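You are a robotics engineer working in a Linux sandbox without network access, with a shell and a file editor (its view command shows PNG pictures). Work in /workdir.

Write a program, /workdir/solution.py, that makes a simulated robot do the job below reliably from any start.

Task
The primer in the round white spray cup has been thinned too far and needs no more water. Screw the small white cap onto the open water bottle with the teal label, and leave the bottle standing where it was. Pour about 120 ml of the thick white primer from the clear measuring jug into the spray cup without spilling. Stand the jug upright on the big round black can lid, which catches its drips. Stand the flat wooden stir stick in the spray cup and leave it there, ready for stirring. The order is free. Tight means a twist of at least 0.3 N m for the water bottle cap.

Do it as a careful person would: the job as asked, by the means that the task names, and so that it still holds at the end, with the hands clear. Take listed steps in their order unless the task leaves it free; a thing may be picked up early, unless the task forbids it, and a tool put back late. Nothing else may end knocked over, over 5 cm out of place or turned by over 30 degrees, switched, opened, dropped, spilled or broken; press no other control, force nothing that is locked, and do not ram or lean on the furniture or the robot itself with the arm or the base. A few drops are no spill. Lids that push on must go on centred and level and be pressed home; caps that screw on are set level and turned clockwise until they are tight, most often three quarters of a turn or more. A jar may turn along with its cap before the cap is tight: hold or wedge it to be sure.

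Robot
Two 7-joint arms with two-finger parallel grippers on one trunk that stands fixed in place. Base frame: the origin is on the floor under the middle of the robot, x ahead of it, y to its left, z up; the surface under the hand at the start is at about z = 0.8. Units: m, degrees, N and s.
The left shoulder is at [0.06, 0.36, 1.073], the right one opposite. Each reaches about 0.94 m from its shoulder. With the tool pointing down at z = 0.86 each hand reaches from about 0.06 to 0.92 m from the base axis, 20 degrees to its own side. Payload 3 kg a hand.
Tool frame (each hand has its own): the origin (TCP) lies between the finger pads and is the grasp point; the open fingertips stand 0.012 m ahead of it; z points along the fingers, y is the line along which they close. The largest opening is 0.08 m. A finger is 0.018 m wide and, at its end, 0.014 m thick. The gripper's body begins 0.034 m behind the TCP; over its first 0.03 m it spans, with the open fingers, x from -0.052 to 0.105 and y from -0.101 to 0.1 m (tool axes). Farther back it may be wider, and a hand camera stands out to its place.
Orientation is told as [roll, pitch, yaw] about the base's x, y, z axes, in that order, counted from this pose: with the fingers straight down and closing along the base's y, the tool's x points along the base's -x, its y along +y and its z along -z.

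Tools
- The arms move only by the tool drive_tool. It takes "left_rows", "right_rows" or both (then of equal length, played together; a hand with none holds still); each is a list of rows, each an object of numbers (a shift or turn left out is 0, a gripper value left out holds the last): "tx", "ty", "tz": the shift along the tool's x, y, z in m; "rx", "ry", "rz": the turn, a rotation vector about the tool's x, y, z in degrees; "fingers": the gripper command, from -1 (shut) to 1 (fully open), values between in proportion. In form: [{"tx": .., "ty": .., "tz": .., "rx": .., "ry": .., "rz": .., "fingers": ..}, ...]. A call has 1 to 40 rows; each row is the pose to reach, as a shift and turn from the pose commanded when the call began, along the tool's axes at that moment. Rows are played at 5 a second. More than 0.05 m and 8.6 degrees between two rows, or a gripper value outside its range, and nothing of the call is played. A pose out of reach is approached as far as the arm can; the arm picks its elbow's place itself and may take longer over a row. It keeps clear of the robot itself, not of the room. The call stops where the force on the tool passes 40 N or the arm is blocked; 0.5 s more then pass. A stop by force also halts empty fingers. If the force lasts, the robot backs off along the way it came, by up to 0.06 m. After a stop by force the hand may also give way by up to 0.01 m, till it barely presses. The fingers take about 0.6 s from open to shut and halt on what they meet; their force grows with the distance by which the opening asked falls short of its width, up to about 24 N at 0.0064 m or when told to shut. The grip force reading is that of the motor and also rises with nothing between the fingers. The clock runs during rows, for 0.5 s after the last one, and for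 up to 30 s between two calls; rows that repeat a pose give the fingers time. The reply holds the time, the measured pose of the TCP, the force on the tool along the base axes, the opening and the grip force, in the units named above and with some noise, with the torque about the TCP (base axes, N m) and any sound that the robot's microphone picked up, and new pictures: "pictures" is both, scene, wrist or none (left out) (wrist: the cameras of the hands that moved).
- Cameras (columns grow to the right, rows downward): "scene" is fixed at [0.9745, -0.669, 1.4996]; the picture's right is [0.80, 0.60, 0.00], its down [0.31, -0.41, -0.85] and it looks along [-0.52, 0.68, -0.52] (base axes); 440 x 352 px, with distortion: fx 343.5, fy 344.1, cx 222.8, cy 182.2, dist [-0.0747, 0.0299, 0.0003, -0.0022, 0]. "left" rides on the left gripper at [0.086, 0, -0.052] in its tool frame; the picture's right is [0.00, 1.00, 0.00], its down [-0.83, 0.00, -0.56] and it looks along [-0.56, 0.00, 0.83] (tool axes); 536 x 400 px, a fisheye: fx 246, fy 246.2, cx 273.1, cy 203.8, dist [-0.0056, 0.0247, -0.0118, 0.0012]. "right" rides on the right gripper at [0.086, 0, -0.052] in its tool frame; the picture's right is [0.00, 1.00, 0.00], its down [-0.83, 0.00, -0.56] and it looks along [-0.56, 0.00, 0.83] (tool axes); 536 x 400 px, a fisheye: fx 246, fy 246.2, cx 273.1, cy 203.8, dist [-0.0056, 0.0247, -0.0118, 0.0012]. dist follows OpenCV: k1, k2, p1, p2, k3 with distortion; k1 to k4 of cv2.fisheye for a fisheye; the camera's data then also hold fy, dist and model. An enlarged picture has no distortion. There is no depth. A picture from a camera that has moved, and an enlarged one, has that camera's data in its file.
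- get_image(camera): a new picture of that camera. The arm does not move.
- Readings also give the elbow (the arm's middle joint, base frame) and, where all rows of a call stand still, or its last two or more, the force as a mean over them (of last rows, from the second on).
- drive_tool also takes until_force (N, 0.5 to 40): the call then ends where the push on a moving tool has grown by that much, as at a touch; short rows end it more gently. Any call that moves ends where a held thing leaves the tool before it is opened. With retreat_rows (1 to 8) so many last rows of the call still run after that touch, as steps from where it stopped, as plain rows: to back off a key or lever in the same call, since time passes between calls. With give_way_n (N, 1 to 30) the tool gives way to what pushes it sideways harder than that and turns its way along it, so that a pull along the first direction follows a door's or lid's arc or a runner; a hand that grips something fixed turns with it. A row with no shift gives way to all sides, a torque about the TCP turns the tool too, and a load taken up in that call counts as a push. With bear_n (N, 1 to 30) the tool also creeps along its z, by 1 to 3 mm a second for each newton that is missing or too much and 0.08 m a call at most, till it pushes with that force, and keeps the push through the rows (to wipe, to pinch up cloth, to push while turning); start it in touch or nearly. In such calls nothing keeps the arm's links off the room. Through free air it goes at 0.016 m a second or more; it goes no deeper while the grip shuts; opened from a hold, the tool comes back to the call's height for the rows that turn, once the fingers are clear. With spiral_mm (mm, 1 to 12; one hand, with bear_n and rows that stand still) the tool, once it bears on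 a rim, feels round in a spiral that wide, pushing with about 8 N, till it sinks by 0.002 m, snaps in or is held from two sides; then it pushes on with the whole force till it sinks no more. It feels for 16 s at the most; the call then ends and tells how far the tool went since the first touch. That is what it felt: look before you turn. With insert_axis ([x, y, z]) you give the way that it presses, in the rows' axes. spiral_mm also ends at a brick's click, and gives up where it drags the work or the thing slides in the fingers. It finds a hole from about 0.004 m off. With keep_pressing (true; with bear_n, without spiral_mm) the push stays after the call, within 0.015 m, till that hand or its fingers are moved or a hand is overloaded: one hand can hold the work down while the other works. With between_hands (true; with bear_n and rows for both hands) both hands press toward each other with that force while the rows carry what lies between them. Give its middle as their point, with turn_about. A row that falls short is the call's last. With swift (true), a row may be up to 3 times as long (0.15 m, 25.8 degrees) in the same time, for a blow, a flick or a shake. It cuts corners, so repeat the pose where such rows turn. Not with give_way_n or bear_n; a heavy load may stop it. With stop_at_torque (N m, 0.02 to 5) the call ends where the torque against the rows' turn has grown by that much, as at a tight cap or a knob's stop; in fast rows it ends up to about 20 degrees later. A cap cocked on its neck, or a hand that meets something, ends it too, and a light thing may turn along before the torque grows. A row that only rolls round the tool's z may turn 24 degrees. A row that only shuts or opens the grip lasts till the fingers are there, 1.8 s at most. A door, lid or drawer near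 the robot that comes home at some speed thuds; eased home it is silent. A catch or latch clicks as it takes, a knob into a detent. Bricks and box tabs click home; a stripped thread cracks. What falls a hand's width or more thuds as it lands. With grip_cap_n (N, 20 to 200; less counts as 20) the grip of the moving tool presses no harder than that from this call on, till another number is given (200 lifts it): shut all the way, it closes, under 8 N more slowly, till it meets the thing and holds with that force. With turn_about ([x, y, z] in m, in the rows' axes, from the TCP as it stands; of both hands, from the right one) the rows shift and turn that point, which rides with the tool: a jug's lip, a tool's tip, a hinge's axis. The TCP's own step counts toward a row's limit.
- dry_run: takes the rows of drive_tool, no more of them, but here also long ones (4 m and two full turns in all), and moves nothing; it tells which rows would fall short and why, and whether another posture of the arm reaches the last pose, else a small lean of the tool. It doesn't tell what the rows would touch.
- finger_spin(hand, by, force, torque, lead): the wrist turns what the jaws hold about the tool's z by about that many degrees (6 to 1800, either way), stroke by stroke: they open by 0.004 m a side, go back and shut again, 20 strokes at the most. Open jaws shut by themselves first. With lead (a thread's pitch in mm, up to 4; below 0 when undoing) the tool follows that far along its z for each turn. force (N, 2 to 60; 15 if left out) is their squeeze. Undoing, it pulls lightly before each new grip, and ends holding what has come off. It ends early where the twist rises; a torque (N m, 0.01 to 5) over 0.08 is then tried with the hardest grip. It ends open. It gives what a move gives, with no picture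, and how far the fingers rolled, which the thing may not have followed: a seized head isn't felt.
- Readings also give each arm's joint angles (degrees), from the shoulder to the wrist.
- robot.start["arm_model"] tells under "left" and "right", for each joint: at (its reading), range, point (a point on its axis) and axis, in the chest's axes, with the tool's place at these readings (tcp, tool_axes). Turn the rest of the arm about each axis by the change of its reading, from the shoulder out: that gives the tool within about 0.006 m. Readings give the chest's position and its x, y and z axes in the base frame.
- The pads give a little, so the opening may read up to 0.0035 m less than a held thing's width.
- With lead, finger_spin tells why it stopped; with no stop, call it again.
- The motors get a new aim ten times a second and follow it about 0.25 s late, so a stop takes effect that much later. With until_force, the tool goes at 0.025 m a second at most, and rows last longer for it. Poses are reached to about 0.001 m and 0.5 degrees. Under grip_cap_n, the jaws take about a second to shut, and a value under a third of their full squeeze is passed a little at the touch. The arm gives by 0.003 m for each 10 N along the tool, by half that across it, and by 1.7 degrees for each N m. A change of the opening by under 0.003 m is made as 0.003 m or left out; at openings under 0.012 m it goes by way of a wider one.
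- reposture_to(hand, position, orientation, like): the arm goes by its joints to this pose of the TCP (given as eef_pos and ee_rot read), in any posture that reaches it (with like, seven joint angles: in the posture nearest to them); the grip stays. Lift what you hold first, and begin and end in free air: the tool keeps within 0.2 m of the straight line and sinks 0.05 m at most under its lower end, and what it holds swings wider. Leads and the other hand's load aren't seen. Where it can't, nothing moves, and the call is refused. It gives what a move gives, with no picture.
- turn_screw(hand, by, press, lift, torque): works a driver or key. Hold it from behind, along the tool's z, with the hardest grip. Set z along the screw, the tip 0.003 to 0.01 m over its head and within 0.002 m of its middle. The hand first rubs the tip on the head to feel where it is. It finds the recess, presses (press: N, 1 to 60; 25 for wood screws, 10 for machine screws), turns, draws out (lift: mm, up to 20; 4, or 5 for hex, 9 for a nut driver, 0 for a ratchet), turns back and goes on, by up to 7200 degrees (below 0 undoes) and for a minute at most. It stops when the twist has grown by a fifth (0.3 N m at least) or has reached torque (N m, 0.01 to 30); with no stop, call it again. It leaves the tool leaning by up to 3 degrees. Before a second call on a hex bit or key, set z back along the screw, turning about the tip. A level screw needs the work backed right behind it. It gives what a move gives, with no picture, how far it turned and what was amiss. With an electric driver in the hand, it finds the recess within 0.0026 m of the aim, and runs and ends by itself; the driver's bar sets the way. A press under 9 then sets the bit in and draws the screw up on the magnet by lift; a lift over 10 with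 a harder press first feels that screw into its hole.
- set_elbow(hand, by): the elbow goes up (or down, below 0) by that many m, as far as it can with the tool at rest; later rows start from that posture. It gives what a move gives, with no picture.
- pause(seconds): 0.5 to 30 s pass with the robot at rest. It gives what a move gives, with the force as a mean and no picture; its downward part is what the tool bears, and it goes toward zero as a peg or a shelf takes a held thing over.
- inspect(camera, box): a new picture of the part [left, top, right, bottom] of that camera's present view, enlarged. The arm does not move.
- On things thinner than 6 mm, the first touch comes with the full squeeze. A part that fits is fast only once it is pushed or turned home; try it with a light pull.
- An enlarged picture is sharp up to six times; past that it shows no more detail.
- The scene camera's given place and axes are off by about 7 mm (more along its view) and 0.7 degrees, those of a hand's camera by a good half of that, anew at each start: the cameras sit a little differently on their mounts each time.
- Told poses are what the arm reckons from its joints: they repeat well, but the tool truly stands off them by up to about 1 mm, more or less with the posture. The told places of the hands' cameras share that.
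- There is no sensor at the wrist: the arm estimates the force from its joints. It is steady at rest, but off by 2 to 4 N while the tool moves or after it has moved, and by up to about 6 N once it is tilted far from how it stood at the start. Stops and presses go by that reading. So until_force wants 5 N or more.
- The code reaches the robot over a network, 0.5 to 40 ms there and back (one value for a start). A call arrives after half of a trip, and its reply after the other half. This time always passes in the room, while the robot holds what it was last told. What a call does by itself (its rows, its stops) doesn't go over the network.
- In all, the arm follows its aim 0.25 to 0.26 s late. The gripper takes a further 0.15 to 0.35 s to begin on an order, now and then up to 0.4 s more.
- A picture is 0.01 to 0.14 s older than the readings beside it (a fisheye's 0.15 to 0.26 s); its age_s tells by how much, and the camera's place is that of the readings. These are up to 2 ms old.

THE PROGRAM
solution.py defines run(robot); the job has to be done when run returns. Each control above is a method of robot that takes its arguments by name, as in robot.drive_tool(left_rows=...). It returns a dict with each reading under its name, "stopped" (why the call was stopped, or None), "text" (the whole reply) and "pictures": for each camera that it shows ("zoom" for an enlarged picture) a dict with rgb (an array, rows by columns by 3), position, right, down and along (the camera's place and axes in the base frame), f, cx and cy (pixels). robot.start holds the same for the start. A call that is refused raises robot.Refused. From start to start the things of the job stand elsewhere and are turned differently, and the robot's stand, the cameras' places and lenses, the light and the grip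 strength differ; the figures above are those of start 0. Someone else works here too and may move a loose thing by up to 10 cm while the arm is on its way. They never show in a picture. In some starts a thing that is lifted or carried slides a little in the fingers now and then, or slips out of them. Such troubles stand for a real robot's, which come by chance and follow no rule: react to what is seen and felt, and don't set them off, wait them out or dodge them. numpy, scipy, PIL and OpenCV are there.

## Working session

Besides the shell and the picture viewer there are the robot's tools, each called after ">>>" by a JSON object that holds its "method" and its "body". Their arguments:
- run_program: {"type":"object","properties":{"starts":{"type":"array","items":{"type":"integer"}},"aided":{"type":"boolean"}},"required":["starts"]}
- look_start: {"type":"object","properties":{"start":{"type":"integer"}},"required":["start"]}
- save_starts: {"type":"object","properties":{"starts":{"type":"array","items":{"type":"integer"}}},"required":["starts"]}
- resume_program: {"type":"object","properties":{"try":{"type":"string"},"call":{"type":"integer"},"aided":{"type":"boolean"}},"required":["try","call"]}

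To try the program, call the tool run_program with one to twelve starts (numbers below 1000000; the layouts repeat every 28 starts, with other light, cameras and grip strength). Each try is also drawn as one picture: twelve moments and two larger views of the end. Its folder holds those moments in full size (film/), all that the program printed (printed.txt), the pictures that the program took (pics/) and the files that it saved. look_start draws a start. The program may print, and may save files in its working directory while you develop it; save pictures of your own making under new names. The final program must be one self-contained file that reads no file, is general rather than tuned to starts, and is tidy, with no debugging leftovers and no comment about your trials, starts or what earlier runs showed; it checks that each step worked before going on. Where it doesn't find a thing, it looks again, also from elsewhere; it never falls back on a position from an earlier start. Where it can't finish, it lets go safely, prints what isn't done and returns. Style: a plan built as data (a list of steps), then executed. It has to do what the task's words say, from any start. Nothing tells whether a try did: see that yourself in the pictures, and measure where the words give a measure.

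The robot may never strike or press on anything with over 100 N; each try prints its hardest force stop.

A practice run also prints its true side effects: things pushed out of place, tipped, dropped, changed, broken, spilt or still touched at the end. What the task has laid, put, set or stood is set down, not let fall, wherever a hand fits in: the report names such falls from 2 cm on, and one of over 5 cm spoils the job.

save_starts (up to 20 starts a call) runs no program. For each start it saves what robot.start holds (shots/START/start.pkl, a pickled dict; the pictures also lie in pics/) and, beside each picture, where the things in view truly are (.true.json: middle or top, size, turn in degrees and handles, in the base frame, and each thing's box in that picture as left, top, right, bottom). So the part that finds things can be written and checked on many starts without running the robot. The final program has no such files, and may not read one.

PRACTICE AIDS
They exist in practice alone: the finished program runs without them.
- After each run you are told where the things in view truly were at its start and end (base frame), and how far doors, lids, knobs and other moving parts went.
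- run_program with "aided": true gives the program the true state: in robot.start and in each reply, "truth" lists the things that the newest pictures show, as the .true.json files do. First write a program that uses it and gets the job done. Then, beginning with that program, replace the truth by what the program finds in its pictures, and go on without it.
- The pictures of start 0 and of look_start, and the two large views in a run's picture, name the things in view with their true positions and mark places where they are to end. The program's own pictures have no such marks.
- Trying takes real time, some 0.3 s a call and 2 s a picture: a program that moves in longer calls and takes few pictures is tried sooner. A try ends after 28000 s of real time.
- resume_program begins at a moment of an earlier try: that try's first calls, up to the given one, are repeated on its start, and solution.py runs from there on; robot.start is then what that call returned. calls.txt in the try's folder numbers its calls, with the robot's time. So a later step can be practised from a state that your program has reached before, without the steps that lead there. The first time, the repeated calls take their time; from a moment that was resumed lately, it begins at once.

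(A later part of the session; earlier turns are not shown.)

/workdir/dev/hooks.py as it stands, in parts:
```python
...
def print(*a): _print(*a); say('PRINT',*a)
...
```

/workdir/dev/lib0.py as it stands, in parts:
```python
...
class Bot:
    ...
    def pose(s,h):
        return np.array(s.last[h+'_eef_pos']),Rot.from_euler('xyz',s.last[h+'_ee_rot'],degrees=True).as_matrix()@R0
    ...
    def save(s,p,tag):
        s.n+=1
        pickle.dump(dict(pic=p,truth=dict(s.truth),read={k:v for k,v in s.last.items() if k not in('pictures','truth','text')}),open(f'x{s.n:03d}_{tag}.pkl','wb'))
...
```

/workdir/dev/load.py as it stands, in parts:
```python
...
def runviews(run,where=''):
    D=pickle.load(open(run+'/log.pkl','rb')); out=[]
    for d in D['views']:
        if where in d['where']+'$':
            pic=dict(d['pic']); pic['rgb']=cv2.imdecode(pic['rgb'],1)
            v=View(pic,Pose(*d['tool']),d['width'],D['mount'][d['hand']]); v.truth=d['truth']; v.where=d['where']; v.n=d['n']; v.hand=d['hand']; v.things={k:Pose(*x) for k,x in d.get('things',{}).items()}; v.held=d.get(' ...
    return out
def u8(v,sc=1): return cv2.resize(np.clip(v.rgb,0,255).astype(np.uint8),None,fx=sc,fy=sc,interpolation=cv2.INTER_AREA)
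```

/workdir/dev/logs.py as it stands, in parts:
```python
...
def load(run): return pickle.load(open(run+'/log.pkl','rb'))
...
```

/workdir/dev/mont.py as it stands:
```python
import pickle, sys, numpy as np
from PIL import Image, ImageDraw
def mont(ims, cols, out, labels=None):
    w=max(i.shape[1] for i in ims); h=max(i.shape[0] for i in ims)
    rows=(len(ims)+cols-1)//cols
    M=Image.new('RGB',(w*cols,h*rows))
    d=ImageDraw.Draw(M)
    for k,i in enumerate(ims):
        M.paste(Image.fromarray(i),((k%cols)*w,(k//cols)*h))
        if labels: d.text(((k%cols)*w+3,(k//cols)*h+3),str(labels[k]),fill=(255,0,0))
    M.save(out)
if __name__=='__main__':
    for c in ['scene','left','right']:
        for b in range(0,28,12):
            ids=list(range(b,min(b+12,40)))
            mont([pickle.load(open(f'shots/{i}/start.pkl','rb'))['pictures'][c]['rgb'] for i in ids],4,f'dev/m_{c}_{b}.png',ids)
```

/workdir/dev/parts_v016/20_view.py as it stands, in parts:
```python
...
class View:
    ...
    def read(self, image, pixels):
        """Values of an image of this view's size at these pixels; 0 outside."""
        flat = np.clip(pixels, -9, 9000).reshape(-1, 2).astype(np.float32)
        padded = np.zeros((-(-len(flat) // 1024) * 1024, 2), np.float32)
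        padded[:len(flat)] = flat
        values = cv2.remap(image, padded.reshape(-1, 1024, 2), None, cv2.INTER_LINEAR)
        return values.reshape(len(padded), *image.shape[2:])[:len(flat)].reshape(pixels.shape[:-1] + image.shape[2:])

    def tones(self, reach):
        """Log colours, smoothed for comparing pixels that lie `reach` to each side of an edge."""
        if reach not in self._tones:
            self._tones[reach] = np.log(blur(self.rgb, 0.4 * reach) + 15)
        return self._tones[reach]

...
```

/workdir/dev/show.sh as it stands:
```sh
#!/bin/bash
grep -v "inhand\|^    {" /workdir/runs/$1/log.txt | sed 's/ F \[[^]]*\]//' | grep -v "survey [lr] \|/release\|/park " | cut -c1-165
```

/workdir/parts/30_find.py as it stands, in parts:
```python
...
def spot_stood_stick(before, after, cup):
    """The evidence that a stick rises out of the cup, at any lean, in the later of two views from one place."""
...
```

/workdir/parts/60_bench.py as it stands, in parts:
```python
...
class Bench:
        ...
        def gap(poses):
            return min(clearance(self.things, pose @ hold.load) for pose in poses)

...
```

```bash
cd /workdir; cat parts/10_geometry.py parts/40_reach.py; dev/show.sh 019_start102 | cut -c1-200 | head -60
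```

```text
import contextlib
import heapq
import itertools
import math
from collections import namedtuple

import cv2
import numpy as np
from scipy import ndimage, optimize
from scipy.spatial.transform import Rotation

# ----------------------------------------------------------------------------- geometry

X, Y, Z = np.eye(3)
DOWN = np.diag([-1.0, 1.0, -1.0])       # the tool's axes with the fingers straight down
BENCH = 0.80


class Trouble(Exception):
    """A step did not work out; the message says what was seen or felt."""


def expect(condition, otherwise):
    if not condition:
        raise Trouble(otherwise)


def unit(v):
    v = np.asarray(v, float)
    return v / np.linalg.norm(v, axis=-1, keepdims=True)


def turn(axis, degrees):
    return Rotation.from_rotvec(unit(axis) * math.radians(degrees)).as_matrix()


def heading(degrees):
    """Level unit vectors for one or many azimuths."""
    a = np.radians(degrees)
    return np.stack([np.cos(a), np.sin(a), np.zeros_like(a)], -1)


def azimuth(v):
    return math.degrees(math.atan2(v[1], v[0]))


def wrap(degrees):
    return (degrees + 180.0) % 360.0 - 180.0


def at(place, z):
    return np.array([place[0], place[1], z], float)


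def apart(a, b):
    """The level distance between two places."""
    return math.hypot(a[0] - b[0], a[1] - b[1])


class Pose:
    """A rigid frame: its origin p and its axes as the columns of R."""

    def __init__(self, p=(0, 0, 0), R=np.eye(3)):
        self.p, self.R = np.asarray(p, float), np.asarray(R, float)

    def __matmul__(self, other):
        if isinstance(other, Pose):
            return Pose(self.p + self.R @ other.p, self.R @ other.R)
        return np.asarray(other, float) @ self.R.T + self.p

    def __add__(self, shift):
        return Pose(self.p + shift, self.R)

    def inverse(self):
        return Pose(-self.R.T @ self.p, self.R.T)

    def nudged(self, step):
        """This frame after a shift (m) and a turn (rad) along its own axes."""
        return self @ Pose(step[:3], Rotation.from_rotvec(step[3:]).as_matrix())

    def turn_to(self, other):
        """The rotation vector (degrees, own axes) that leads to the other frame."""
        return Rotation.from_matrix(self.R.T @ other.R).as_rotvec(degrees=True)

    def gap(self, other):
        """Distance (m) and angle (degrees) to the other frame."""
        return np.linalg.norm(other.p - self.p), np.linalg.norm(self.turn_to(other))

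    def toward(self, other, share):
        part = Rotation.from_rotvec(self.turn_to(other) * share, degrees=True).as_matrix()
        return Pose(self.p + (other.p - self.p) * share, self.R @ part)


def tool_axes(yaw, lean=0.0):
    """Fingers down, leaning `lean` degrees toward the azimuth `yaw`, with the camera behind them."""
    return turn(Z, yaw) @ turn(Y, -lean) @ DOWN



# ----------------------------------------------------------------------------- reach and clearance

SIDES = {"left": 1, "right": -1}
OTHER = {"left": "right", "right": "left"}
WRIST = np.array([0, 0, -0.207])                 # the wrist's middle on the tool's axis
CAMERA = np.array([0.086, 0, -0.052])

# Things as upright cylinders: (offset along the thing's x, radius, height).
BULK = {
    "cup": [(0, 0.068, 0.075), (0, 0.06, 0.092), (0, 0.052, 0.106), (0, 0.042, 0.12)],
    "bottle": [(0, 0.031, 0.145), (0, 0.028, 0.165), (0, 0.022, 0.18), (0, 0.016, 0.203)],
    "jug": [(0, 0.06, 0.145), (0.052, 0.02, 0.145), (-0.072, 0.012, 0.139), (-0.09, 0.012, 0.137)],
    "can": [(0, 0.09, 0.19)],
    "lid": [(0, 0.084, 0.009)],
    "cap": [(0, 0.015, 0.01)],
    "stick": [(x, 0.015, 0.004) for x in np.linspace(0.014, 0.291, 16)],
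    "stood stick": [(0, 0.1, 0.31)],
}


def shoulder(hand):
    return np.array([0.06, 0.36 * SIDES[hand], 1.073])


def spare_reach(hand, tool):
    """How much farther the arm could stretch than this pose asks."""
    way = shoulder(hand) - tool @ WRIST
    along = way @ tool.R[:, 2]
    return 0.719 - math.hypot(along, np.linalg.norm(way - along * tool.R[:, 2]) - 0.088)


def wrist_roll(hand, tool):
    """The tool's yaw, counted on within the last joint's travel, and how far it is from that travel's middle."""
    z = tool.R[:, 2]
    upright = turn(np.cross(z, -Z) + 1e-9 * X, math.degrees(math.acos(np.clip(-z[2], -1, 1))))
    middle = azimuth(tool.p - shoulder(hand)) - 45 * SIDES[hand]
    off = wrap(azimuth(-(upright @ tool.R[:, 0])) - middle)
    return middle + off, off


def box_points(*ranges, spacing=0.011):
    """Points over the faces of a box."""
    axes = [np.linspace(low, high, 1 + math.ceil(abs(high - low) / spacing)) for low, high in ranges]
    return np.array([p for p in itertools.product(*axes) if any(v in r for v, r in zip(p, ranges))])


def tube_points(radius, low, high, spacing=0.02):
    return circle(np.linspace(low, high, 1 + math.ceil((high - low) / spacing))[:, None] * Z, radius, 20).reshape(-1, 3)


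HAND_BODY = np.concatenate([
    box_points((-0.02, 0.02), (-0.102, 0.102), (-0.103, -0.034), spacing=0.014),
    box_points((-0.053, -0.03), (-0.016, 0.016), (-0.078, -0.04)),
    box_points((0.075, 0.108), (-0.013, 0.013), (-0.085, -0.048)),
    box_points((0.02, 0.075), (-0.013, 0.013), (-0.11, -0.08), spacing=0.02),
    box_points((-0.03, 0.03), (-0.104, 0.104), (-0.148, -0.106), spacing=0.025),
    tube_points(0.048, -0.28, -0.105)])
JUG_BODY = np.concatenate([circle(h * Z, bore(h) + 0.002, 28) for h in np.linspace(0, JUG_TOP, 9)]
                          + [box_points((-0.101, -0.087), (-0.011, 0.011), (0.035, 0.138)), [(SPOUT_TIP, 0, JUG_TOP)]])


def finger_points(opening):
    half = opening / 2
    finger = np.concatenate([box_points((-0.009, 0.009), (half, half + 0.014), (-0.008, 0.012)),
                             box_points((-0.011, 0.011), (half + 0.006, half + 0.027), (-0.034, -0.01))])
    return np.concatenate([finger, finger * (1, -1, 1)])


def hand_points(opening):
    return np.concatenate([HAND_BODY, finger_points(opening)])


def front(name, pose):
    """The least x that a thing reaches to."""
    return min((pose @ (offset * X))[0] - radius for offset, radius, _ in BULK[name])


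def clearance(things, points, but=()):
    """The least gap between points (or balls, with a radius each) and the things not named in `but`."""
    least = 1.0
    for name, pose in things.items():
        if name not in but:
            offset, radius, height = np.transpose(BULK[name])
            axes = pose @ (offset[:, None] * X)
            out = np.hypot(points[:, :1] - axes[:, 0], points[:, 1:2] - axes[:, 1]) - radius
            up = points[:, 2:3] - axes[:, 2] - height
            gaps = np.where((out > 0) & (up > 0), np.hypot(out, up), np.maximum(out, up))
            least = min(least, (gaps - points[:, 3:].sum(1, keepdims=True)).min())
    return least


HAND_BALLS = np.array([(0, y, -0.068, 0.042) for y in (-0.07, -0.025, 0.025, 0.07)]
                      + [(0.09, 0, -0.066, 0.028), (-0.04, 0, -0.06, 0.026), (0, 0, -0.13, 0.05),
                         (0, -0.065, -0.127, 0.04), (0, 0.065, -0.127, 0.04)])


class Arm:
    """An arm's joints, which follow the tool with the least motion, as the robot's do."""

    def __init__(self, hand, model, chest):
        self.inward, self.zero = -SIDES[hand], np.radians(model["at"])
        self.low, self.high = np.radians(model["range"]).T
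        self.points, self.axes = chest @ model["point"], unit(model["axis"]) @ chest.R.T
        self.tool = chest @ Pose(model["tcp"], Rotation.from_matrix(np.transpose(model["tool_axes"])).as_matrix())

    def frames(self, joints):
        """A point on each joint's axis, those axes, and the tool."""
        turns = Rotation.from_rotvec(self.axes * (joints - self.zero)[:, None]).as_matrix()
        p, R, points, axes = np.zeros(3), np.eye(3), np.empty((7, 3)), np.empty((7, 3))
        for k in range(7):
            points[k], axes[k], R = p + R @ self.points[k], R @ self.axes[k], R @ turns[k]
            p = points[k] - R @ self.points[k]
        return points, axes, Pose(p, R) @ self.tool

    def track(self, joints, goal):
        """The joints after a short step of the tool to `goal`, or None where they cannot follow."""
        for _ in range(8):
            points, axes, tool = self.frames(joints)
            miss = np.concatenate([goal.p - tool.p, 0.5 * np.cross(tool.R.T, goal.R.T).sum(0)])
            if np.abs(miss).max() < 0.0015:
                return joints
            slope = np.hstack([np.cross(axes, tool.p - points), axes]).T
            for _ in range(2):
                step = slope.T @ np.linalg.solve(slope @ slope.T + 1e-4 * np.eye(6), miss)
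                stuck = ((joints >= self.high) & (step > 0)) | ((joints <= self.low) & (step < 0))
                if not stuck.any():
                    break
                slope[:, stuck] = 0
            joints = np.clip(joints + step * min(1.0, 0.3 / np.abs(step).max()), self.low, self.high)
        return None

    def balls(self, joints):
        """The arm's links and then its hand as balls (x, y, z, radius)."""
        points, axes, tool = self.frames(joints)
        elbow, wrist, side = points[3], points[4], self.inward * axes[5]       # the forearm bulges on its inner side
        fore = axes[4] * np.sign(axes[4] @ (elbow - wrist))
        links = [(*(points[1] + (points[2] - points[1]) * share), 0.07) for share in (0.3, 0.6, 0.9)]
        links += [(*(elbow + aside * axes[3]), 0.062) for aside in (-0.05, 0.05)]
        links += [(*(wrist + back * fore + aside * side), radius) for back, aside, radius in
                  ((0.33, 0, 0.06), (0.24, 0, 0.06), (0.17, 0.045, 0.055), (0.085, 0.08, 0.04), (0, 0.095, 0.052),
                   (0, 0.05, 0.052), (0, 0, 0.055))]
        links += [(*(tool @ (depth * Z)), 0.05) for depth in (-0.19, -0.24)]
        return np.vstack([links, np.column_stack([tool @ HAND_BALLS[:, :3], HAND_BALLS[:, 3]])])


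def sweep(hand, start, goal, stride=0.16, swing=25):
    """Poses from start to goal that turn the way the wrist can; a plain yaw keeps what is held level."""
    yaw = wrist_roll(hand, goal)[0] - wrist_roll(hand, start)[0]
    rest = Pose(goal.p, turn(Z, -yaw) @ goal.R)
    shift, angle = start.gap(rest)
    count = 1 + int(max(shift / stride, (abs(yaw) + angle) / swing))
    steps = [(share, start.toward(rest, share)) for share in np.arange(1, count + 1) / count]
    return [Pose(pose.p, turn(Z, yaw * share) @ pose.R) for share, pose in steps]


def paced(start, waypoints, pace=1.0):
    """The way through the waypoints in steps that fit a row; a lower pace makes them shorter."""
    steps = []
    for here, there in zip([start, *waypoints], waypoints):
        shift, angle = here.gap(there)
        count = math.ceil(max(shift / 0.042, angle / 7.5) / pace - 0.01)
        steps += [here.toward(there, (k + 1) / count) for k in range(count)]
    return steps


def raised(pose, points, floor):
    """The pose, lifted if need be so that all these points of the tool are above the floor."""
    return pose + max(0.0, floor - (pose @ points)[:, 2].min()) * Z


def rest_pose(hand):
    return Pose((0.34, 0.54 * SIDES[hand], 1.24), DOWN)
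  ~ evidence cup 0.58 jug 0.85 lid 0.63 bottle 0.53 stick 0.91 cap 0.65 can 0.21
  = survey cup +1.4,-1.9 jug -1.0,+2.2 -90.0deg lid -0.6,+1.6 bottle +0.4,-1.3 stick -1.9,-0.2 +0.4deg cap -1.1,-3.1 can [ 0.95  -0.013] 
7 33s examine_stick/hover r [ 0.2818 -0.1026  1.0517] w 0.0799 q [-10 -31  44 141  33  91  17]  
  ~ fit_stick examine_stick 0.95
  = examine_stick stick -0.7,-0.3 +0.4deg 
9 36s plan/examine_cup r [ 0.576  -0.283   1.1013] w 0.0799 q [-28  -7  35 120   4  65  -3]  
  ~ fit_cup examine_cup 0.81
  = examine_cup cup -0.4,-0.0 
12 42s plan/watch_cup/watch r [ 0.3404 -0.5401  1.2396] w 0.0799 q [-21 -47 -22 139  20  80 -82]  
  ~ plan left along 0.242 yaw -0 way -93 side -1
15 49s take_stick l [ 0.2309 -0.1915  0.8411] w 0.0439 q [ 32  34  41 120 -35  40   4]  
  ~ refit confirm stick 0.81 1.5
17 50s take_stick/take l [ 0.2292 -0.1919  0.8174] w 0.0439 q [ 34  36  38 119 -37  38   6]  
18 52s take_stick/take l [ 0.23   -0.1915  0.8128] w 0.0439 q [ 34  37  38 119 -38  37   6]  
19 54s take_stick/take l [ 0.2301 -0.1915  0.8129] w 0.0267 q [ 34  37  38 119 -38  37   6]  
20 55s take_stick/take l [ 0.2304 -0.1913  0.8426] w 0.0267 q [ 32  33  41 120 -35  40   4]  
21 61s stand_stick l [ 0.6347 -0.2577  1.1891] w 0.0267 q [  -2   63   76   75   39   24 -100]  
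22 63s stand_stick/watch r [ 0.3389 -0.5401  1.2398] w 0.0799 q [-23 -46 -17 136  14  82 -79]  
  ~ refit confirm cup 0.69 2.3
  ~ fit_held_stick stand_stick [-0.1 -0.8 -0.4] [ 0.  -4.  -0.4] 0.84
25 70s stand_stick l [ 0.634  -0.2607  1.0639] w 0.0267 q [  -1   71   74   78   37   22 -107]  
26 72s stand_stick l [ 0.6363 -0.2241  1.0591] w 0.0267 q [  -8   71   76   85   38   22 -110]  
27 75s stand_stick/lower l [ 0.6359 -0.2246  1.0474] w 0.0267 q [  -8   72   75   85   38   22 -111] STOP stopped in row 11 (left hand): the force on the tool change
36 100s examine_stick/watch_cup/watch r [ 0.3394 -0.5402  1.2398] w 0.0799 q [ -7 -53 -30 140  11  77 -73]  
  ~ spot_stood_stick examine_stick 0.27
  ~ evidence cup 0.56 jug 0.82 lid 0.59 bottle 0.49 stick 0.35 cap 0.62 can 0.20
  = survey stood stick [ 0.634 -0.271] cup -0.4,-1.0 jug -1.0,+2.2 -90.0deg lid -0.6,+1.6 bottle +0.4,-1.3 cap -1.1,-3.1 can [ 1.076 -0.062] 
  ~ evidence cup 0.57 jug 0.87 lid 0.66 bottle 0.59 stick 0.37 cap 0.75 can 0.21
  = survey stood stick [ 0.634 -0.271] cup -0.4,-1.0 jug -1.0,+2.2 -90.0deg lid -0.6,+1.6 bottle +0.4,-1.3 cap -1.1,-3.1 can [ 1.075 -0.074] 
  ~ evidence cup 0.54 jug 0.86 lid 0.63 bottle 0.53 stick 0.40 cap 0.67 can 0.23
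  = survey stood stick [ 0.634 -0.271] cup -0.4,-1.0 jug -1.0,+2.2 -90.0deg lid -0.6,+1.6 bottle +0.4,-1.3 cap -1.1,-3.1 can [ 1.075 -0.074] 
PRINT stand the stir stick in the spray cup: the stick is nowhere to be seen
  ~ evidence cup 0.57 jug 0.81 lid 0.59 bottle 0.49 stick 0.34 cap 0.62 can 0.20
  = survey stood stick [ 0.634 -0.271] cup -0.4,-1.0 jug -1.0,+2.2 -90.0deg lid -0.6,+1.6 bottle +0.4,-1.3 cap -1.1,-3.1 can [0.991 0.012] 
61 214s examine_stick/watch_cup/watch r [ 0.3403 -0.5397  1.2406] w 0.0799 q [-31 -45 -15 138  25  83 -87]  
  ~ spot_stood_stick examine_stick 0.70
  = examine_stick 
PRINT done: stand the stir stick in the spray cup
```

```bash
cd /workdir; cat parts/30_find.py; cat dev/load.py
```

```text
# ----------------------------------------------------------------------------- finding things

# Round things as (radius, height) along their outside, from the foot up.
PROFILES = {
    "cup": [(0.0677 - 4.8 * (h - 0.038) ** 2, h) for h in np.linspace(0.002, 0.104, 18)] + [(0.0388, 0.118)],
    "bottle": [(0.027, 0.0), (0.0305, 0.008), (0.031, 0.075), (0.031, 0.125), (0.0295, 0.14), (0.0255, 0.158),
               (0.0165, 0.184), (0.015, 0.202)],
    "jug": [(0.048, 0.003), (0.0512, 0.048)],        # the primer in it, which is all that stands out
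    "used jug": [(0.048, 0.003), (0.0502, 0.031)],
    "can": [(0.083, 0.0), (0.084, 0.188)],
    "lid": [(0.084, 0.0), (0.084, 0.007)],
    "cap": [(0.015, 0.0), (0.015, 0.01)],
    "fitted cap": [(0.0153, 0.0), (0.0153, 0.01)],
}
CUP_MOUTH, CUP_FLOOR, CUP_TOP = 0.0322, BENCH + 0.007, BENCH + 0.121
BOTTLE_TOP = BENCH + 0.199
STICK_LENGTH = 0.305
RIM_REST = 0.029                                 # from the cup's axis to a stick that leans flat on its rim
# Half the stick's width along its length, from the painted paddle's tip to the grip's end.
STICK_WIDTHS = [(0.0, 0.014), (0.212, 0.014), (0.232, 0.0108), (0.252, 0.0108), (0.272, 0.014), (0.305, 0.014)]
JUG_TOP, SPOUT_TIP = 0.145, 0.072
WORK_AREA = ((0.12, 1.02), (-0.62, 0.6))


def silhouette(eye, feet, profile, count):
    """The outlines, seen from `eye`, of a round thing that stands at each of `feet`."""
    r, z = np.transpose(profile)
    feet = np.asarray(feet, float)[..., None, :]
    sight = feet + z.mean() * Z - eye
    distance = np.linalg.norm(sight, axis=-1, keepdims=True)
    sight = sight / distance
    across = unit(np.cross(sight, Z) + 1e-9 * X)
    a = np.radians((np.arange(count) + 0.5) * 360 / count)[:, None]
    around = across * np.cos(a) + np.cross(sight, across) * np.sin(a)
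    spread = 0.0
    for _ in range(3):
        normal = around - spread * sight
        level = np.hypot(normal[..., :1], normal[..., 1:2]) + 1e-9
        reach = level * r + normal[..., 2:] * (z - z.mean())
        spread = reach.max(-1, keepdims=True) / distance
    best = reach.argmax(-1)[..., None]
    return feet + normal / level * r[best] * (X + Y) + z[best] * Z


def circle(centre, radius, count=72):
    return np.asarray(centre, float)[..., None, :] + radius * heading(np.arange(count) * 360 / count)


def edge_steps(view, outline, reach, parts=1, closed=True):
    """Log colours just inside and just outside an outline, and the visible length (px) of each piece."""
    pixels = view.project(outline)
    edge = np.roll(pixels, -1, -2) - pixels
    sense = np.sign((pixels[..., 0] * edge[..., 1] - pixels[..., 1] * edge[..., 0]).sum(-1))
    if not closed:
        pixels, edge = pixels[..., :-1, :], edge[..., :-1, :]
    length = np.linalg.norm(edge, axis=-1) + 1e-9
    out = np.stack([edge[..., 1], -edge[..., 0]], -1) * (sense[..., None] / length)[..., None]
    shares = (np.arange(parts) + 0.5) / parts
    middle = np.concatenate([pixels + s * edge for s in shares], -2)
    out, length = np.concatenate([out] * parts, -2), np.concatenate([length] * parts, -1)
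    tones = view.tones(reach)
    seen = view.read(view.clear, middle) > 0
    return view.read(tones, middle - reach * out), view.read(tones, middle + reach * out), length * seen, length


def teal(tone):
    return (tone[..., 1] + tone[..., 2]) / 2 - tone[..., 0]


def whiter(inside, outside):
    neutral = np.exp(-(np.ptp(inside, axis=-1) / 0.45) ** 2)
    return np.tanh((inside - outside)[..., 1:].mean(-1) / 0.25) * neutral


def paler(inside, outside):
    return np.tanh((inside - outside)[..., 1:].mean(-1) / 0.25)


def white_on_wood(inside, outside):
    warm = np.clip((outside[..., 0] - outside[..., 2]) / 0.15, 0, 1)
    return whiter(inside, outside) * (0.7 + 0.3 * warm)       # the cloth's folds have many white spots


def darker(inside, outside):
    return np.tanh((outside - inside).mean(-1) / 0.7)


def bluer(inside, outside):
    return np.tanh((teal(inside) - teal(outside)) / 0.3)


def greener(inside, outside):
    return darker(inside, outside) * (0.5 + 0.5 * np.tanh((inside[..., 1] - inside[..., 0]) / 0.15))


CUES = {"cup": whiter, "jug": whiter, "used jug": whiter, "cap": white_on_wood, "fitted cap": whiter,
        "lid": darker, "bottle": bluer, "can": greener}


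def evidence(views, outline_in, cue, reach, parts=1):
    """How well (-1 to 1) an outline stands out, over the views that show it."""
    total = weight = 0.0
    for view in views:
        inside, outside, seen, length = edge_steps(view, outline_in(view), reach, parts)
        size = np.minimum(length.sum(-1) / parts / 100, 1.5) / length.sum(-1)
        total = total + (cue(inside, outside) * seen).sum(-1) * size
        weight = weight + seen.sum(-1) * size
    return total / (weight + 0.12 * len(views) ** 0.5)


def climb(score, start, steps, tolerance=0.03):
    """The parameters near `start` at which the score peaks, and the score there."""
    start, steps = np.asarray(start, float), np.asarray(steps, float)
    simplex = np.vstack([np.zeros(len(start)), np.eye(len(start))])
    best = optimize.minimize(lambda v: -score(start + v * steps), simplex[0], method="Nelder-Mead",
                             options={"initial_simplex": simplex, "xatol": tolerance, "fatol": 1e-3})
    return start + best.x * steps, -best.fun


def peaks(scores, places, count, spacing):
    """The best few places that lie at least `spacing` apart."""
    scores, places, found = scores.ravel().copy(), places.reshape(-1, 3), []
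    for _ in range(count):
        found.append(places[scores.argmax()])
        scores[np.linalg.norm(places - found[-1], axis=1) < spacing] = -np.inf
    return found


def spot(views, name, area=WORK_AREA, taken=()):
    """The foot of a round thing within an area and its evidence; `taken` lists (place, radius) to leave out."""
    profile, cue = PROFILES[name], CUES[name]
    small, parts = name == "cap", 3 if name in ("bottle", "can") else 1
    step = 0.005 if small else 0.01
    scale = max(1.0, min(v.focal[0] for v in views) / 250)

    def score(feet, count, reach, parts):
        return evidence(views, lambda v: silhouette(v.pose.p, feet, profile, count), cue, reach * scale, parts)

    feet = grid(*area, step)
    scores = score(feet, 6 if small else 12, 2.5 if small else 3.5, 1)
    for place, radius in taken:
        scores[np.hypot(*np.moveaxis((feet - place)[..., :2], -1, 0)) < radius] = -1
    tries = [climb(lambda xy: score(at(xy, BENCH), 36, 2.0, parts), foot[:2], [step / 2] * 2, 0.1)
             for foot in peaks(scores, feet, 4, 0.03)]
    xy, strength = max(tries, key=lambda t: t[1])
    return Pose(at(xy, BENCH)), strength


def snap(views, outline_in, start, slack, spans=(8, 4, 2, 2), sign=1):
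    """Fit an outline to the nearest edges that are brighter inside (darker with sign -1, either with 0).

    `outline_in(view, parameters)` gives its points; `slack` is how far each parameter may be off.
    Returns the parameters and the share of the visible outline that lies on such an edge.
    """
    fit, slack = np.array(start, float), np.asarray(slack, float)
    share = 0.0
    for span in spans:
        offsets = np.arange(-span - 1, span + 1.01, 0.5)
        slopes, misses, weights = [], [], []
        for view in views:
            pixels = view.project(outline_in(view, fit))
            along = np.roll(pixels, -1, 0) - np.roll(pixels, 1, 0)
            sense = np.sign(np.sum(pixels[:, 0] * along[:, 1] - pixels[:, 1] * along[:, 0]))
            out = sense * unit(np.stack([along[:, 1], -along[:, 0]], -1) + 1e-9)
            probes = pixels[:, None] + offsets[:, None] * out[:, None]
            tone = view.read(view.pale, probes)
            fall = sign * (tone[:, :-2] - tone[:, 2:]) / (tone.mean(1, keepdims=True) + 15)
            if not sign:
                tone = view.read(view.tones(2), probes)
                fall = np.linalg.norm(tone[:, :-2] - tone[:, 2:], axis=-1) / 1.7
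            rank = np.arange(len(pixels))
            best = 1 + (fall * np.exp(-0.5 * (offsets[1:-1] / span) ** 2))[:, 1:-1].argmax(1)
            before, peak, after = (fall[rank, best + k] for k in (-1, 0, 1))
            bend = np.minimum(before + after - 2 * peak, -1e-6)
            miss = offsets[1:-1][best] + 0.5 * np.clip(0.5 * (before - after) / bend, -1, 1)
            seen = view.read(view.clear, probes).all(1)
            moved = [view.project(outline_in(view, fit + 0.01 * step)) - pixels for step in np.diag(slack)]
            slopes.append(100 * np.einsum("pnk,nk->np", np.array(moved), out)[seen])
            misses.append(miss[seen])
            weights.append(np.clip(peak[seen] / 0.04 - 0.3, 0, 1))
        slope, miss, weight = (np.concatenate(part) for part in (slopes, misses, weights))
        if len(miss) < 12:
            return fit, 0.0
        step = np.zeros(len(fit))
        for width in np.geomspace(span, max(0.15 * span, 0.5), 8):
            trust = weight / (1 + ((miss - slope @ step) / width) ** 2) ** 2
            step = np.linalg.solve((slope.T * trust) @ slope + np.eye(len(fit)),
                                   slope.T @ (trust * miss) - (fit - start) / slack)
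        fit += step * slack
        share = np.mean((np.abs(miss - slope @ step) < 1.0) & (weight > 0.4))
    return fit, share


def densify(corners, spacing):
    """Points at about this spacing along a closed polygon."""
    corners = np.asarray(corners, float)
    return np.concatenate([np.linspace(a, b, max(1, round(np.linalg.norm(b - a) / spacing)), endpoint=False)
                           for a, b in zip(corners, np.roll(corners, -1, 0))])


def lying(x, y, yaw, z=BENCH):
    return Pose((x, y, z), turn(Z, yaw))


def yaw_of(pose):
    return azimuth(pose.R[:, 0])


STICK_OUTLINE = densify([(x, -w, 0.003) for x, w in STICK_WIDTHS] + [(x, w, 0.003) for x, w in STICK_WIDTHS[::-1]], 0.004)


def spot_stick(views, area=WORK_AREA):
    """The stick on the bench (origin at the paddle's tip, x toward the grip) and its evidence."""
    step = 0.004
    points = grid(*[(low - 0.16, high + 0.16) for low, high in area], step)
    layers = []
    for view in views:
        rgb, seen = view.sample(points)
        seen &= unit(points - view.pose.p)[..., 2] < -0.45
        layers.append((np.log(blur(rgb[..., 1:].mean(-1), 0.7) + 15), ndimage.binary_erosion(seen, iterations=2)))
    tries = []
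    for yaw in range(0, 180, 5):
        along, across = heading(yaw)[:2], heading(yaw + 90)[:2] * 0.024 / step
        line = np.zeros((73, 73), np.float32)
        cv2.line(line, *(tuple(np.rint(36 + k * along[::-1]).astype(int)) for k in (-36, 36)), 1)
        total, count = 0.0, 0.5
        for tone, seen in layers:
            sides = [np.roll(tone, np.rint(k * across).astype(int), (0, 1)) for k in (-1, 1)]
            total, count = total + np.clip(tone - np.maximum(*sides), -0.1, 0.3) * seen, count + seen
        ridge = cv2.filter2D((total / count).astype(np.float32), -1, line / line.sum())[40:-40, 40:-40]
        tries.append((ridge.max(), yaw, points[40:-40, 40:-40].reshape(-1, 3)[ridge.argmax()]))
    tries.sort(key=lambda t: -t[0])
    others = [t for t in tries if abs(wrap(2 * (t[1] - tries[0][1]))) > 40]
    scale = max(1.0, min(v.focal[0] for v in views) / 250)
    centred = STICK_OUTLINE - STICK_LENGTH / 2 * X

    def score(fit):
        return evidence(views, lambda v: lying(*fit) @ centred, paler, 2.0 * scale)

    starts = [(*(middle + shift * heading(yaw))[:2], yaw)
              for _, yaw, middle in (tries[0], others[0]) for shift in (-0.04, -0.015, 0, 0.015, 0.04)]
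    fit, strength = max((climb(score, start, (0.004, 0.004, 2), 0.1) for start in starts), key=lambda t: t[1])
    ends = []
    for end in (1, -1):
        samples = [view.sample(lying(*fit) @ (end * np.linspace(0.03, 0.14, 12)[:, None] * X)) for view in views]
        ends.append(np.median(np.concatenate([woodiness(rgb)[seen] for rgb, seen in samples] + [[0]])))
    return lying(fit[0], fit[1], fit[2] + 180 * (ends[0] < ends[1])) @ Pose(-STICK_LENGTH / 2 * X), strength


def fit_stick(views, guess):
    fit, share = snap(views, lambda v, p: lying(*p) @ STICK_OUTLINE, (*guess.p[:2], yaw_of(guess)), (0.01, 0.01, 3))
    return lying(*fit), share


def fit_held_stick(view, guess):
    """The held stick in the tool's frame, near `guess`; it pivots easily about the line between the fingers."""
    def placed(p):
        pivot = 0.011 * Z
        return Pose(pivot + p[:3], turn(Y, p[3]) @ turn(Z, p[4])) @ Pose(-pivot) @ guess

    tries = [snap([view], lambda v, p: v.tool @ placed(p) @ STICK_OUTLINE, (0, 0, 0, pitch, 0),
                  (0.004, 0.001, 0.001, 3, 1), (8, 4, 3, 2), 0) for pitch in (0, -3, 3, -7, 7, -12, 12)]
    fit, share = max(tries, key=lambda t: t[1])
    return placed(fit), share


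def leaning_stick(cup, way, lean):
    """The stick standing on the cup's floor and leaning on its rim toward the azimuth `way`."""
    rim = Pose(at(cup.p, CUP_TOP) + RIM_REST * heading(way), turn(Z, way) @ turn(Y, lean - 90))
    return rim @ Pose((CUP_FLOOR - CUP_TOP) / math.cos(math.radians(lean)) * X)


def spot_stood_stick(before, after, cup):
    """The evidence that a stick rises out of the cup, at any lean, in the later of two views from one place."""
    def change(points):
        old, new = (view.read(view.tones(2), view.project(points)) for view in (before, after))
        return np.tanh(np.linalg.norm(new - old, axis=-1) / 0.2) * (after.sample(points)[1] & before.sample(points)[1])

    spine = np.linspace(0.17, STICK_LENGTH - 0.005, 20)[:, None] * X
    spines = np.array([leaning_stick(cup, way, lean) @ spine for way in range(0, 360, 3) for lean in range(44)])
    aside = 0.03 * unit(np.cross(cup.p - after.pose.p, Z))
    return (change(spines) - np.maximum(change(spines + aside), change(spines - aside))).mean(-1).max()


def standing(name, base):
    """The outline of a round thing whose foot is at this height, for `snap` to shift."""
    return lambda view, place: silhouette(view.pose.p, at(place, base), PROFILES[name], 120)


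def fit_round(view, name, guess):
    """The exact foot of a round thing near `guess`, and the evidence for it there."""
    outline = standing(name, guess.p[2])
    fit, _ = snap([view], outline, guess.p[:2], (0.01, 0.01), (16, 8, 4, 2, 2))
    return Pose(at(fit, guess.p[2])), evidence([view], lambda v: outline(v, fit), CUES[name], view.focal[0] / 125)


def fit_cup(view, guess):
    """The cup's foot, by its outline and then by its mouth, and the evidence for it."""
    cup, strength = fit_round(view, "cup", guess)
    fit, _ = snap([view], lambda v, p: circle(at(p, CUP_TOP), CUP_MOUTH, 120), cup.p[:2], (0.002, 0.002), (8, 4, 3, 2), -1)
    return Pose(at(fit, BENCH)), strength


def bore(height):
    """The jug's inner radius at this height above its foot."""
    return 0.0482 + 0.066 * height


def fit_primer(view, guess):
    """The jug's foot and the primer's height in it, from a view straight down into the jug."""
    def surface(_, p):
        return circle((p[0], p[1], guess.p[2] + p[2]), bore(p[2]), 180)

    tries = [snap([view], surface, (*guess.p[:2], level), (0.02, 0.02, 0.05), (24, 12, 6, 3, 2))
             for level in (0.025, 0.05, 0.075)]
    fit, share = max(tries, key=lambda t: t[1])
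    return at(fit, guess.p[2]), fit[2], share


SPOUT_EDGE = densify([(0.051, -0.0325, JUG_TOP), (0.06, -0.021, JUG_TOP), (0.068, -0.01, JUG_TOP), (SPOUT_TIP, 0, JUG_TOP),
                      (0.068, 0.01, JUG_TOP), (0.06, 0.021, JUG_TOP), (0.051, 0.0325, JUG_TOP)], 0.002)[:-32]
HANDLE_EDGE = densify([(-0.064, 0.0105, 0.134), (-0.09, 0.0105, 0.132), (-0.099, 0, 0.128), (-0.09, -0.0105, 0.132),
                       (-0.064, -0.0105, 0.134)], 0.002)[:-10]


def fit_spout(view, foot):
    """The azimuth of the jug's spout, by the faint edges of spout and handle, and by how much it beats others."""
    yaws = np.arange(0, 360, 1.0)
    frames = Rotation.from_euler("z", yaws[:, None], degrees=True).as_matrix()
    reach = max(1.0, view.focal[0] / 350)
    scores = 0.0
    for edge in (SPOUT_EDGE, HANDLE_EDGE):
        inside, outside, seen, _ = edge_steps(view, foot + np.einsum("aij,nj->ani", frames, edge), reach, closed=False)
        contrast = np.tanh(np.abs(inside - outside).mean(-1) / 0.07)
        scores = scores + (contrast * seen).sum(-1) / (seen.sum(-1) + 10)
    scores = ndimage.gaussian_filter1d(scores, 1.0, mode="wrap")
    best = yaws[scores.argmax()]
    return best, scores.max() - scores[np.abs(wrap(yaws - best)) > 25].max()


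def fit_neck(view, guess, squeeze=X):
    """The bottle's foot, by the dark ring of its open neck seen from above; a grip along `squeeze` makes it oval."""
    def ring(centre, radius, oval, count):
        spokes = circle((0, 0, 0), radius, count)
        return np.asarray(centre)[..., None, :] + spokes * (1 + oval / 2) - 1.5 * oval * np.outer(spokes @ squeeze, squeeze)

    x, y = guess.p[:2]
    centres = grid((x - 0.012, x + 0.012), (y - 0.012, y + 0.012), 0.0005, BOTTLE_TOP).reshape(-1, 3)
    tries = []
    for oval in (0, 0.04, 0.08, 0.12):
        inside, line, outside = (np.log(view.read(view.pale, view.project(ring(centres, r, oval, 24))) + 15)
                                 for r in (0.0104, 0.0121, 0.0138))
        dark = (np.tanh((inside - line) / 0.2) + np.tanh((outside - line) / 0.2)).mean(-1)
        tries.append((dark.max(), (*centres[dark.argmax(), :2], 0.0114, oval)))
    fit, share = snap([view], lambda v, p: ring(at(p, BOTTLE_TOP), p[2], p[3], 90), max(tries)[1],
                      (0.002, 0.002, 0.0004, 0.04), (8, 6, 4, 2))
    return Pose(at(fit, BENCH)), share


def fit_held_cap(views):
    """The middle of the held cap's open end in the tool's frame, as seen by that hand's camera."""
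    def outline(view, p):
        cap = view.tool @ Pose(p, DOWN)
        return cap @ silhouette(cap.inverse() @ view.pose.p, (0, 0, 0), PROFILES["cap"], 120)

    tries = [snap(views, outline, (0, 0, depth), (0.003, 0.001, 0.003), (20, 10, 5, 3)) for depth in (0.010, 0.013, 0.016, 0.019)]
    return max(tries, key=lambda t: t[1])


def refit(view, name, guess):
    """Where a view shows a thing that is expected at `guess`, and how clearly."""
    if name == "jug":
        foot, _, share = fit_primer(view, guess)
        return Pose(foot), share
    if name == "lid":
        return spot([view], name, [(v - 0.13, v + 0.13) for v in guess.p[:2]])
    if name == "cup":                            # from the side, its shaded body may be darker than the cloth behind it
        place, share = snap([view], standing(name, BENCH), guess.p[:2], (0.01, 0.01), (6, 4, 2, 2), 0)
        return Pose(at(place, BENCH)), share
    return fit_stick([view], guess) if name == "stick" else fit_round(view, name, guess)
import glob, pickle, sys, time, os
from PIL import Image, ImageDraw
for _f in sorted(glob.glob('/workdir/parts/*.py')): exec(compile(open(_f).read(),_f,'exec'))
np.set_printoptions(precision=4,suppress=True,linewidth=200)
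sys.path.insert(0,'/workdir/dev')
from mont import mont
def toolpose(d): return Pose(d['pos'],Rotation.from_euler('xyz',d['rot'],degrees=True).as_matrix()@DOWN)
def mkview(d,mount=np.zeros(6)): return View(d['pic'],toolpose(d),d['width'],mount)
def dataset(run):
    data=pickle.load(open(run+'/data.pkl','rb'))
    mf=run+'/mount.pkl'
    if not os.path.exists(mf):
        pickle.dump({h:calibrate([mkview(d) for d in data if d['hand']==h and d['tag'].startswith('survey')])[0] for h in('left','right')},open(mf,'wb'))
    m=pickle.load(open(mf,'rb'))
    V={}
    for d in data:
        v=mkview(d,m[d['hand']]); v.truth=d['truth']; V[d['tag']+(d['hand'][0] if d['tag'].startswith('survey') else '')]=v
    return V,data[-1]['truth']
def draw(v,pts=(),col=(255,0,0),img=None,sc=1):
    im=np.clip(v.rgb,0,255).astype(np.uint8).copy() if img is None else img
    if sc!=1 and img is None: im=cv2.resize(im,None,fx=sc,fy=sc,interpolation=cv2.INTER_CUBIC)
    if len(pts):
        for u in (v.project(np.asarray(pts).reshape(-1,3))+0.5)*sc-0.5:
            if np.all(np.abs(u)<5000): cv2.circle(im,(int(round(u[0])),int(round(u[1]))),0,col,-1)
    return im
def runviews(run,where=''):
    D=pickle.load(open(run+'/log.pkl','rb')); out=[]
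    for d in D['views']:
        if where in d['where']+'$':
            pic=dict(d['pic']); pic['rgb']=cv2.imdecode(pic['rgb'],1)
            v=View(pic,Pose(*d['tool']),d['width'],D['mount'][d['hand']]); v.truth=d['truth']; v.where=d['where']; v.n=d['n']; v.hand=d['hand']; v.things={k:Pose(*x) for k,x in d.get('things',{}).items()}; v.held=d.get('held'); out.append(v)
    return out
def u8(v,sc=1): return cv2.resize(np.clip(v.rgb,0,255).astype(np.uint8),None,fx=sc,fy=sc,interpolation=cv2.INTER_AREA)
```

```bash
cd /workdir; cat parts/20_view.py parts/45_liquid.py
```

```text
# ----------------------------------------------------------------------------- pictures

class View:
    """A picture with its camera; `mount` corrects the told place of a hand's camera."""

    def __init__(self, picture, tool=None, opening=0.08, mount=np.zeros(6)):
        self.rgb = np.asarray(picture["rgb"], np.float32)
        axes = np.column_stack([picture[k] for k in ("right", "down", "along")])
        self.told = Pose(picture["position"], Rotation.from_matrix(axes).as_matrix())
        self.pose = self.told.nudged(mount)
        self.focal = np.array([picture["f"], picture.get("fy", picture["f"])])
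        self.centre = np.array([picture["cx"], picture["cy"]]) - 0.5      # counted from the first pixel's middle
        self.model, self.dist = picture.get("model"), picture.get("dist")
        self.tool, self.opening = tool, opening
        self.clear = self._clear_pixels()
        self.pale = blur(self.rgb[..., 1:].mean(-1), 0.8)      # green and blue set white off from wood best
        self._tones = {}

    def project(self, points):
        x, y, z = np.moveaxis((np.asarray(points, float) - self.pose.p) @ self.pose.R, -1, 0)
        k = self.dist
        if self.model == "fisheye":
            r = np.hypot(x, y) + 1e-12
            t = np.minimum(np.arctan2(r, z), 1.5)
            gain = t * np.polyval([k[3], k[2], k[1], k[0], 1], t * t) / r
            a, b = x * gain, y * gain
        else:
            z = np.maximum(z, 1e-4)
            a, b = x / z, y / z
            if self.model == "radial":
                r2 = np.minimum(a * a + b * b, 1.5)
                gain = np.polyval([k[4], k[1], k[0], 1], r2)
                a, b = (a * gain + 2 * k[2] * a * b + k[3] * (r2 + 2 * a * a),
                        b * gain + 2 * k[3] * a * b + k[2] * (r2 + 2 * b * b))
        return np.stack([a, b], -1) * self.focal + self.centre

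    def _clear_pixels(self):
        """1 where neither the hand's own parts nor the rim of the lens are in the way."""
        height, width = self.rgb.shape[:2]
        clear = np.zeros((height, width), np.uint8)
        clear[2:-2, 2:-2] = 1
        if self.model == "fisheye":
            v, u = np.mgrid[:height, :width]
            clear[np.hypot(u - self.centre[0], v - self.centre[1]) > 0.485 * width] = 0
        if self.tool is None:
            return clear
        half = self.opening / 2
        boxes = [((-0.03, 0.022), (y, y + 0.02), (-0.06, -0.033)) for y in np.arange(-0.1, 0.09, 0.02)]
        for side in (-1, 1):
            boxes.append(((-0.011, 0.011), (side * (half - 0.002), side * (half + 0.016)), (-0.014, 0.014)))
            boxes.append(((-0.013, 0.013), (side * (half + 0.002), side * (half + 0.028)), (-0.034, -0.008)))
        for box in boxes:
            corners = self.project(self.tool @ np.array(list(itertools.product(*box))))
            cv2.fillConvexPoly(clear, cv2.convexHull(np.clip(corners, -9000, 9000).astype(np.int32)), 0)
        return clear

    def read(self, image, pixels):
        """Values of an image of this view's size at these pixels; 0 outside."""
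        flat = np.clip(pixels, -9, 9000).reshape(-1, 2).astype(np.float32)
        padded = np.zeros((-(-len(flat) // 1024) * 1024, 2), np.float32)
        padded[:len(flat)] = flat
        values = cv2.remap(image, padded.reshape(-1, 1024, 2), None, cv2.INTER_LINEAR)
        return values.reshape(len(padded), *image.shape[2:])[:len(flat)].reshape(pixels.shape[:-1] + image.shape[2:])

    def tones(self, reach):
        """Log colours, smoothed for comparing pixels that lie `reach` to each side of an edge."""
        if reach not in self._tones:
            self._tones[reach] = np.log(blur(self.rgb, 0.4 * reach) + 15)
        return self._tones[reach]

    def sample(self, points):
        """The colours at these points of the room, and whether the view shows them."""
        pixels = self.project(points)
        return self.read(self.rgb, pixels), self.read(self.clear, pixels) > 0


def grid(x_range, y_range, step, z=BENCH):
    x, y = np.meshgrid(np.arange(*x_range, step), np.arange(*y_range, step), indexing="ij")
    return np.stack([x, y, np.full_like(x, z)], -1)


def blur(image, sigma):
    return cv2.GaussianBlur(np.asarray(image, np.float32), (0, 0), sigma)


def woodiness(rgb):
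    return (rgb[..., 0] - rgb[..., 2]) / (rgb[..., 0] + 10)


def calibrate(views):
    """The correction of one camera's mount that makes the bench's grain agree in all its views."""
    step = 0.002
    points = grid((0.2, 0.9), (-0.75, 0.75), step)
    mount = np.zeros(6)
    prior = np.diag(1 / np.array([0.005] * 3 + [0.01] * 3) ** 2)
    for sigma in (3.0, 3.0, 2.0, 2.0, 1.2, 1.2, 1.0, 1.0):
        layers = []
        for view in views:
            view.pose = view.told.nudged(mount)
            rgb, seen = view.sample(points)
            ray = points - view.pose.p
            wood = seen & (woodiness(cv2.blur(rgb, (3, 3))) > 0.15) & (unit(ray)[..., 2] < -0.55)
            grey = np.log(rgb[..., 1] + rgb[..., 2] + 20)
            fine, broad = (blur(grey * wood, s) / (blur(wood, s) + 1e-6) for s in (sigma, 3 * sigma + 1))
            grain = fine - broad
            grain /= np.sqrt(blur(grain * grain * wood, 10) / (blur(wood, 10) + 1e-6)) + 0.005
            gx, gy = np.gradient(grain, step)
            pull = np.stack([gx, gy, -(gx * ray[..., 0] + gy * ray[..., 1]) / ray[..., 2]], -1)
            slope = -np.concatenate([pull @ view.pose.R, np.cross(ray, pull) @ view.pose.R], -1)
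            layers.append((grain, slope, blur(wood, 2 + sigma) > 0.97))
        normal, push, agreement = prior.copy(), -prior @ mount, []
        for (grain_a, slope_a, ok_a), (grain_b, slope_b, ok_b) in itertools.combinations(layers, 2):
            both = ok_a & ok_b
            error, slope = (grain_a - grain_b)[both], (slope_a - slope_b)[both]
            local = blur((grain_a - grain_b) ** 2 * both, 6)[both]
            weight = 0.05 / (0.1 + local + error ** 2)
            normal += (slope.T * weight) @ slope
            push -= slope.T @ (weight * error)
            agreement.append(error)
        mount = mount + np.linalg.solve(normal, push)
    for view in views:
        view.pose = view.told.nudged(mount)
    errors = np.abs(np.concatenate(agreement))
    return mount, len(errors) > 3000 and np.median(errors) < 0.5



# ----------------------------------------------------------------------------- primer in the jug

JUG_FLOOR = 0.003
LIP = 0.0578            # how far from the jug's axis the primer runs over


def millilitres(level):
    """What the upright jug holds up to this height."""
    low, high = bore(JUG_FLOOR), bore(level)
    return 1e6 * math.pi * (level - JUG_FLOOR) * (low * low + low * high + high * high) / 3


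def kept_at(tilt):
    """What stays in the jug (ml) when it is tilted this far toward its spout."""
    heights = np.linspace(JUG_FLOOR, JUG_TOP, 300)
    radius = bore(heights)
    shore = np.clip((LIP - (JUG_TOP - heights) / math.tan(math.radians(tilt))) / radius, -1, 1)
    wet = radius ** 2 * (np.arccos(shore) - shore * np.sqrt(1 - shore ** 2))
    return 1e6 * wet.mean() * (JUG_TOP - JUG_FLOOR)


def tilt_keeping(volume):
    tilts = np.arange(88.0, 20.0, -0.5)
    return float(np.interp(volume, [kept_at(tilt) for tilt in tilts], tilts))
```

```bash
cd /workdir; cat > dev/t_b.py <<'E'
exec(open('/workdir/dev/load.py').read())
ims=[]
for r in ('019_start102','019_start96','019_start92'):
    V=runviews('runs/'+r,'watch_cup')
    print(r,[(v.where,v.n) for v in V])
    bs=[v for v in V if v.where.startswith('plan')]; As=[v for v in V if not v.where.startswith('plan')]
    b=bs[-1]
    cup=b.things['cup']
    for a in As: print(spot_stood_stick(b,a,cup))
    if len(bs)>1: print('neg',[round(spot_stood_stick(x,b,cup),2) for x in bs[:-1]])
    if r.endswith('102'): ims=[u8(b)]+[u8(a) for a in As]
print([i.shape for i in ims])
h=min(i.shape[0] for i in ims)
Image.fromarray(np.hstack([cv2.resize(i,(500,500)) for i in ims])).save('/tmp/a.png')
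E
python dev/t_b.py
```

```text
019_start102 [('plan/watch_cup/watch', 13), ('examine_stick/watch_cup/watch', 37), ('examine_stick/watch_cup/watch', 62)]
0.26864162
0.69921213
019_start96 [('plan/watch_cup/watch', 13), ('plan/watch_cup/watch', 35), ('plan/watch_cup/watch', 59), ('plan/watch_cup/watch', 82), ('plan/watch_cup/watch', 120), ('examine_stick/watch_cup/watch', 143)]
0.55921596
neg [np.float32(0.12), np.float32(0.07), np.float32(0.09), np.float32(0.15)]
019_start92 [('plan/watch_cup/watch', 13), ('examine_stick/watch_cup/watch', 37)]
0.5515872
[(536, 536, 3), (536, 536, 3), (536, 536, 3)]
```

View /tmp/a.png

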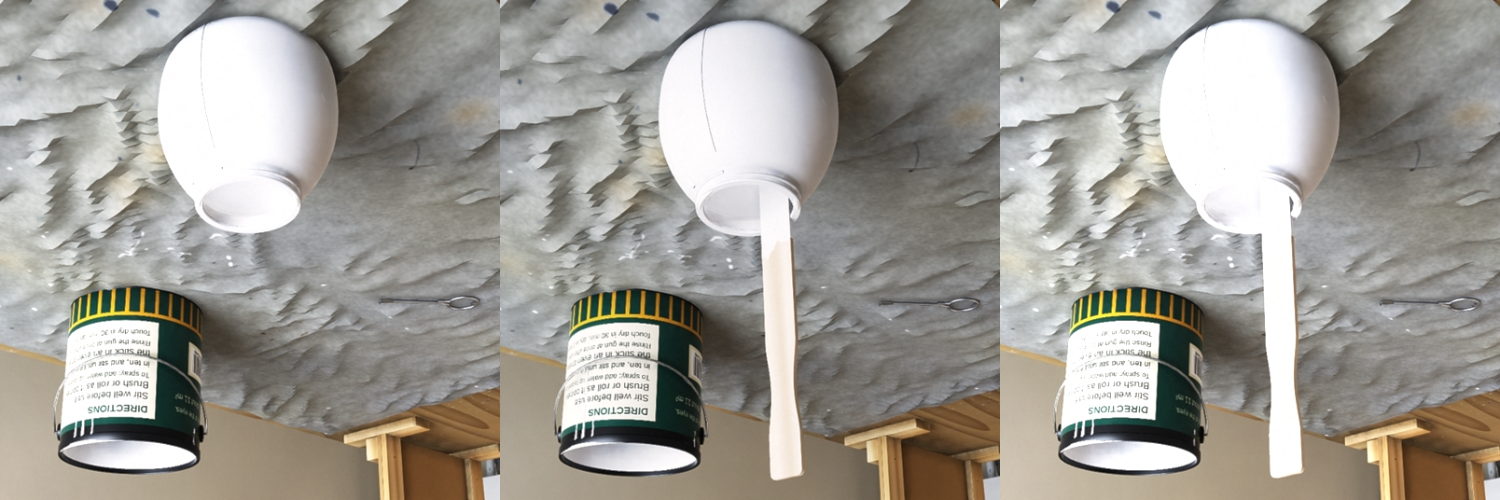

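```bash
cd /workdir; cat > dev/t_b.py <<'E'
exec(open('/workdir/dev/load.py').read())
V=runviews('runs/019_start102','watch_cup')
b=V[0]; cup=b.things['cup']; ims=[]
for a in V[1:]:
    print(a.pose.gap(b.pose), np.median(a.tones(2)-b.tones(2),axis=(0,1)))
    d=np.tanh(np.linalg.norm(a.tones(2)-b.tones(2),axis=-1)/0.2)
    ims.append((d*255).astype(np.uint8))
Image.fromarray(np.hstack(ims)).save('/tmp/a.png')
E
python dev/t_b.py
```

```text
(np.float64(0.001392554080606738), np.float64(0.18981897258478347)) [-0.1055 -0.106  -0.1068]
(np.float64(0.00222607085413578), np.float64(0.7678769225700884)) [0.0305 0.0306 0.0291]
```

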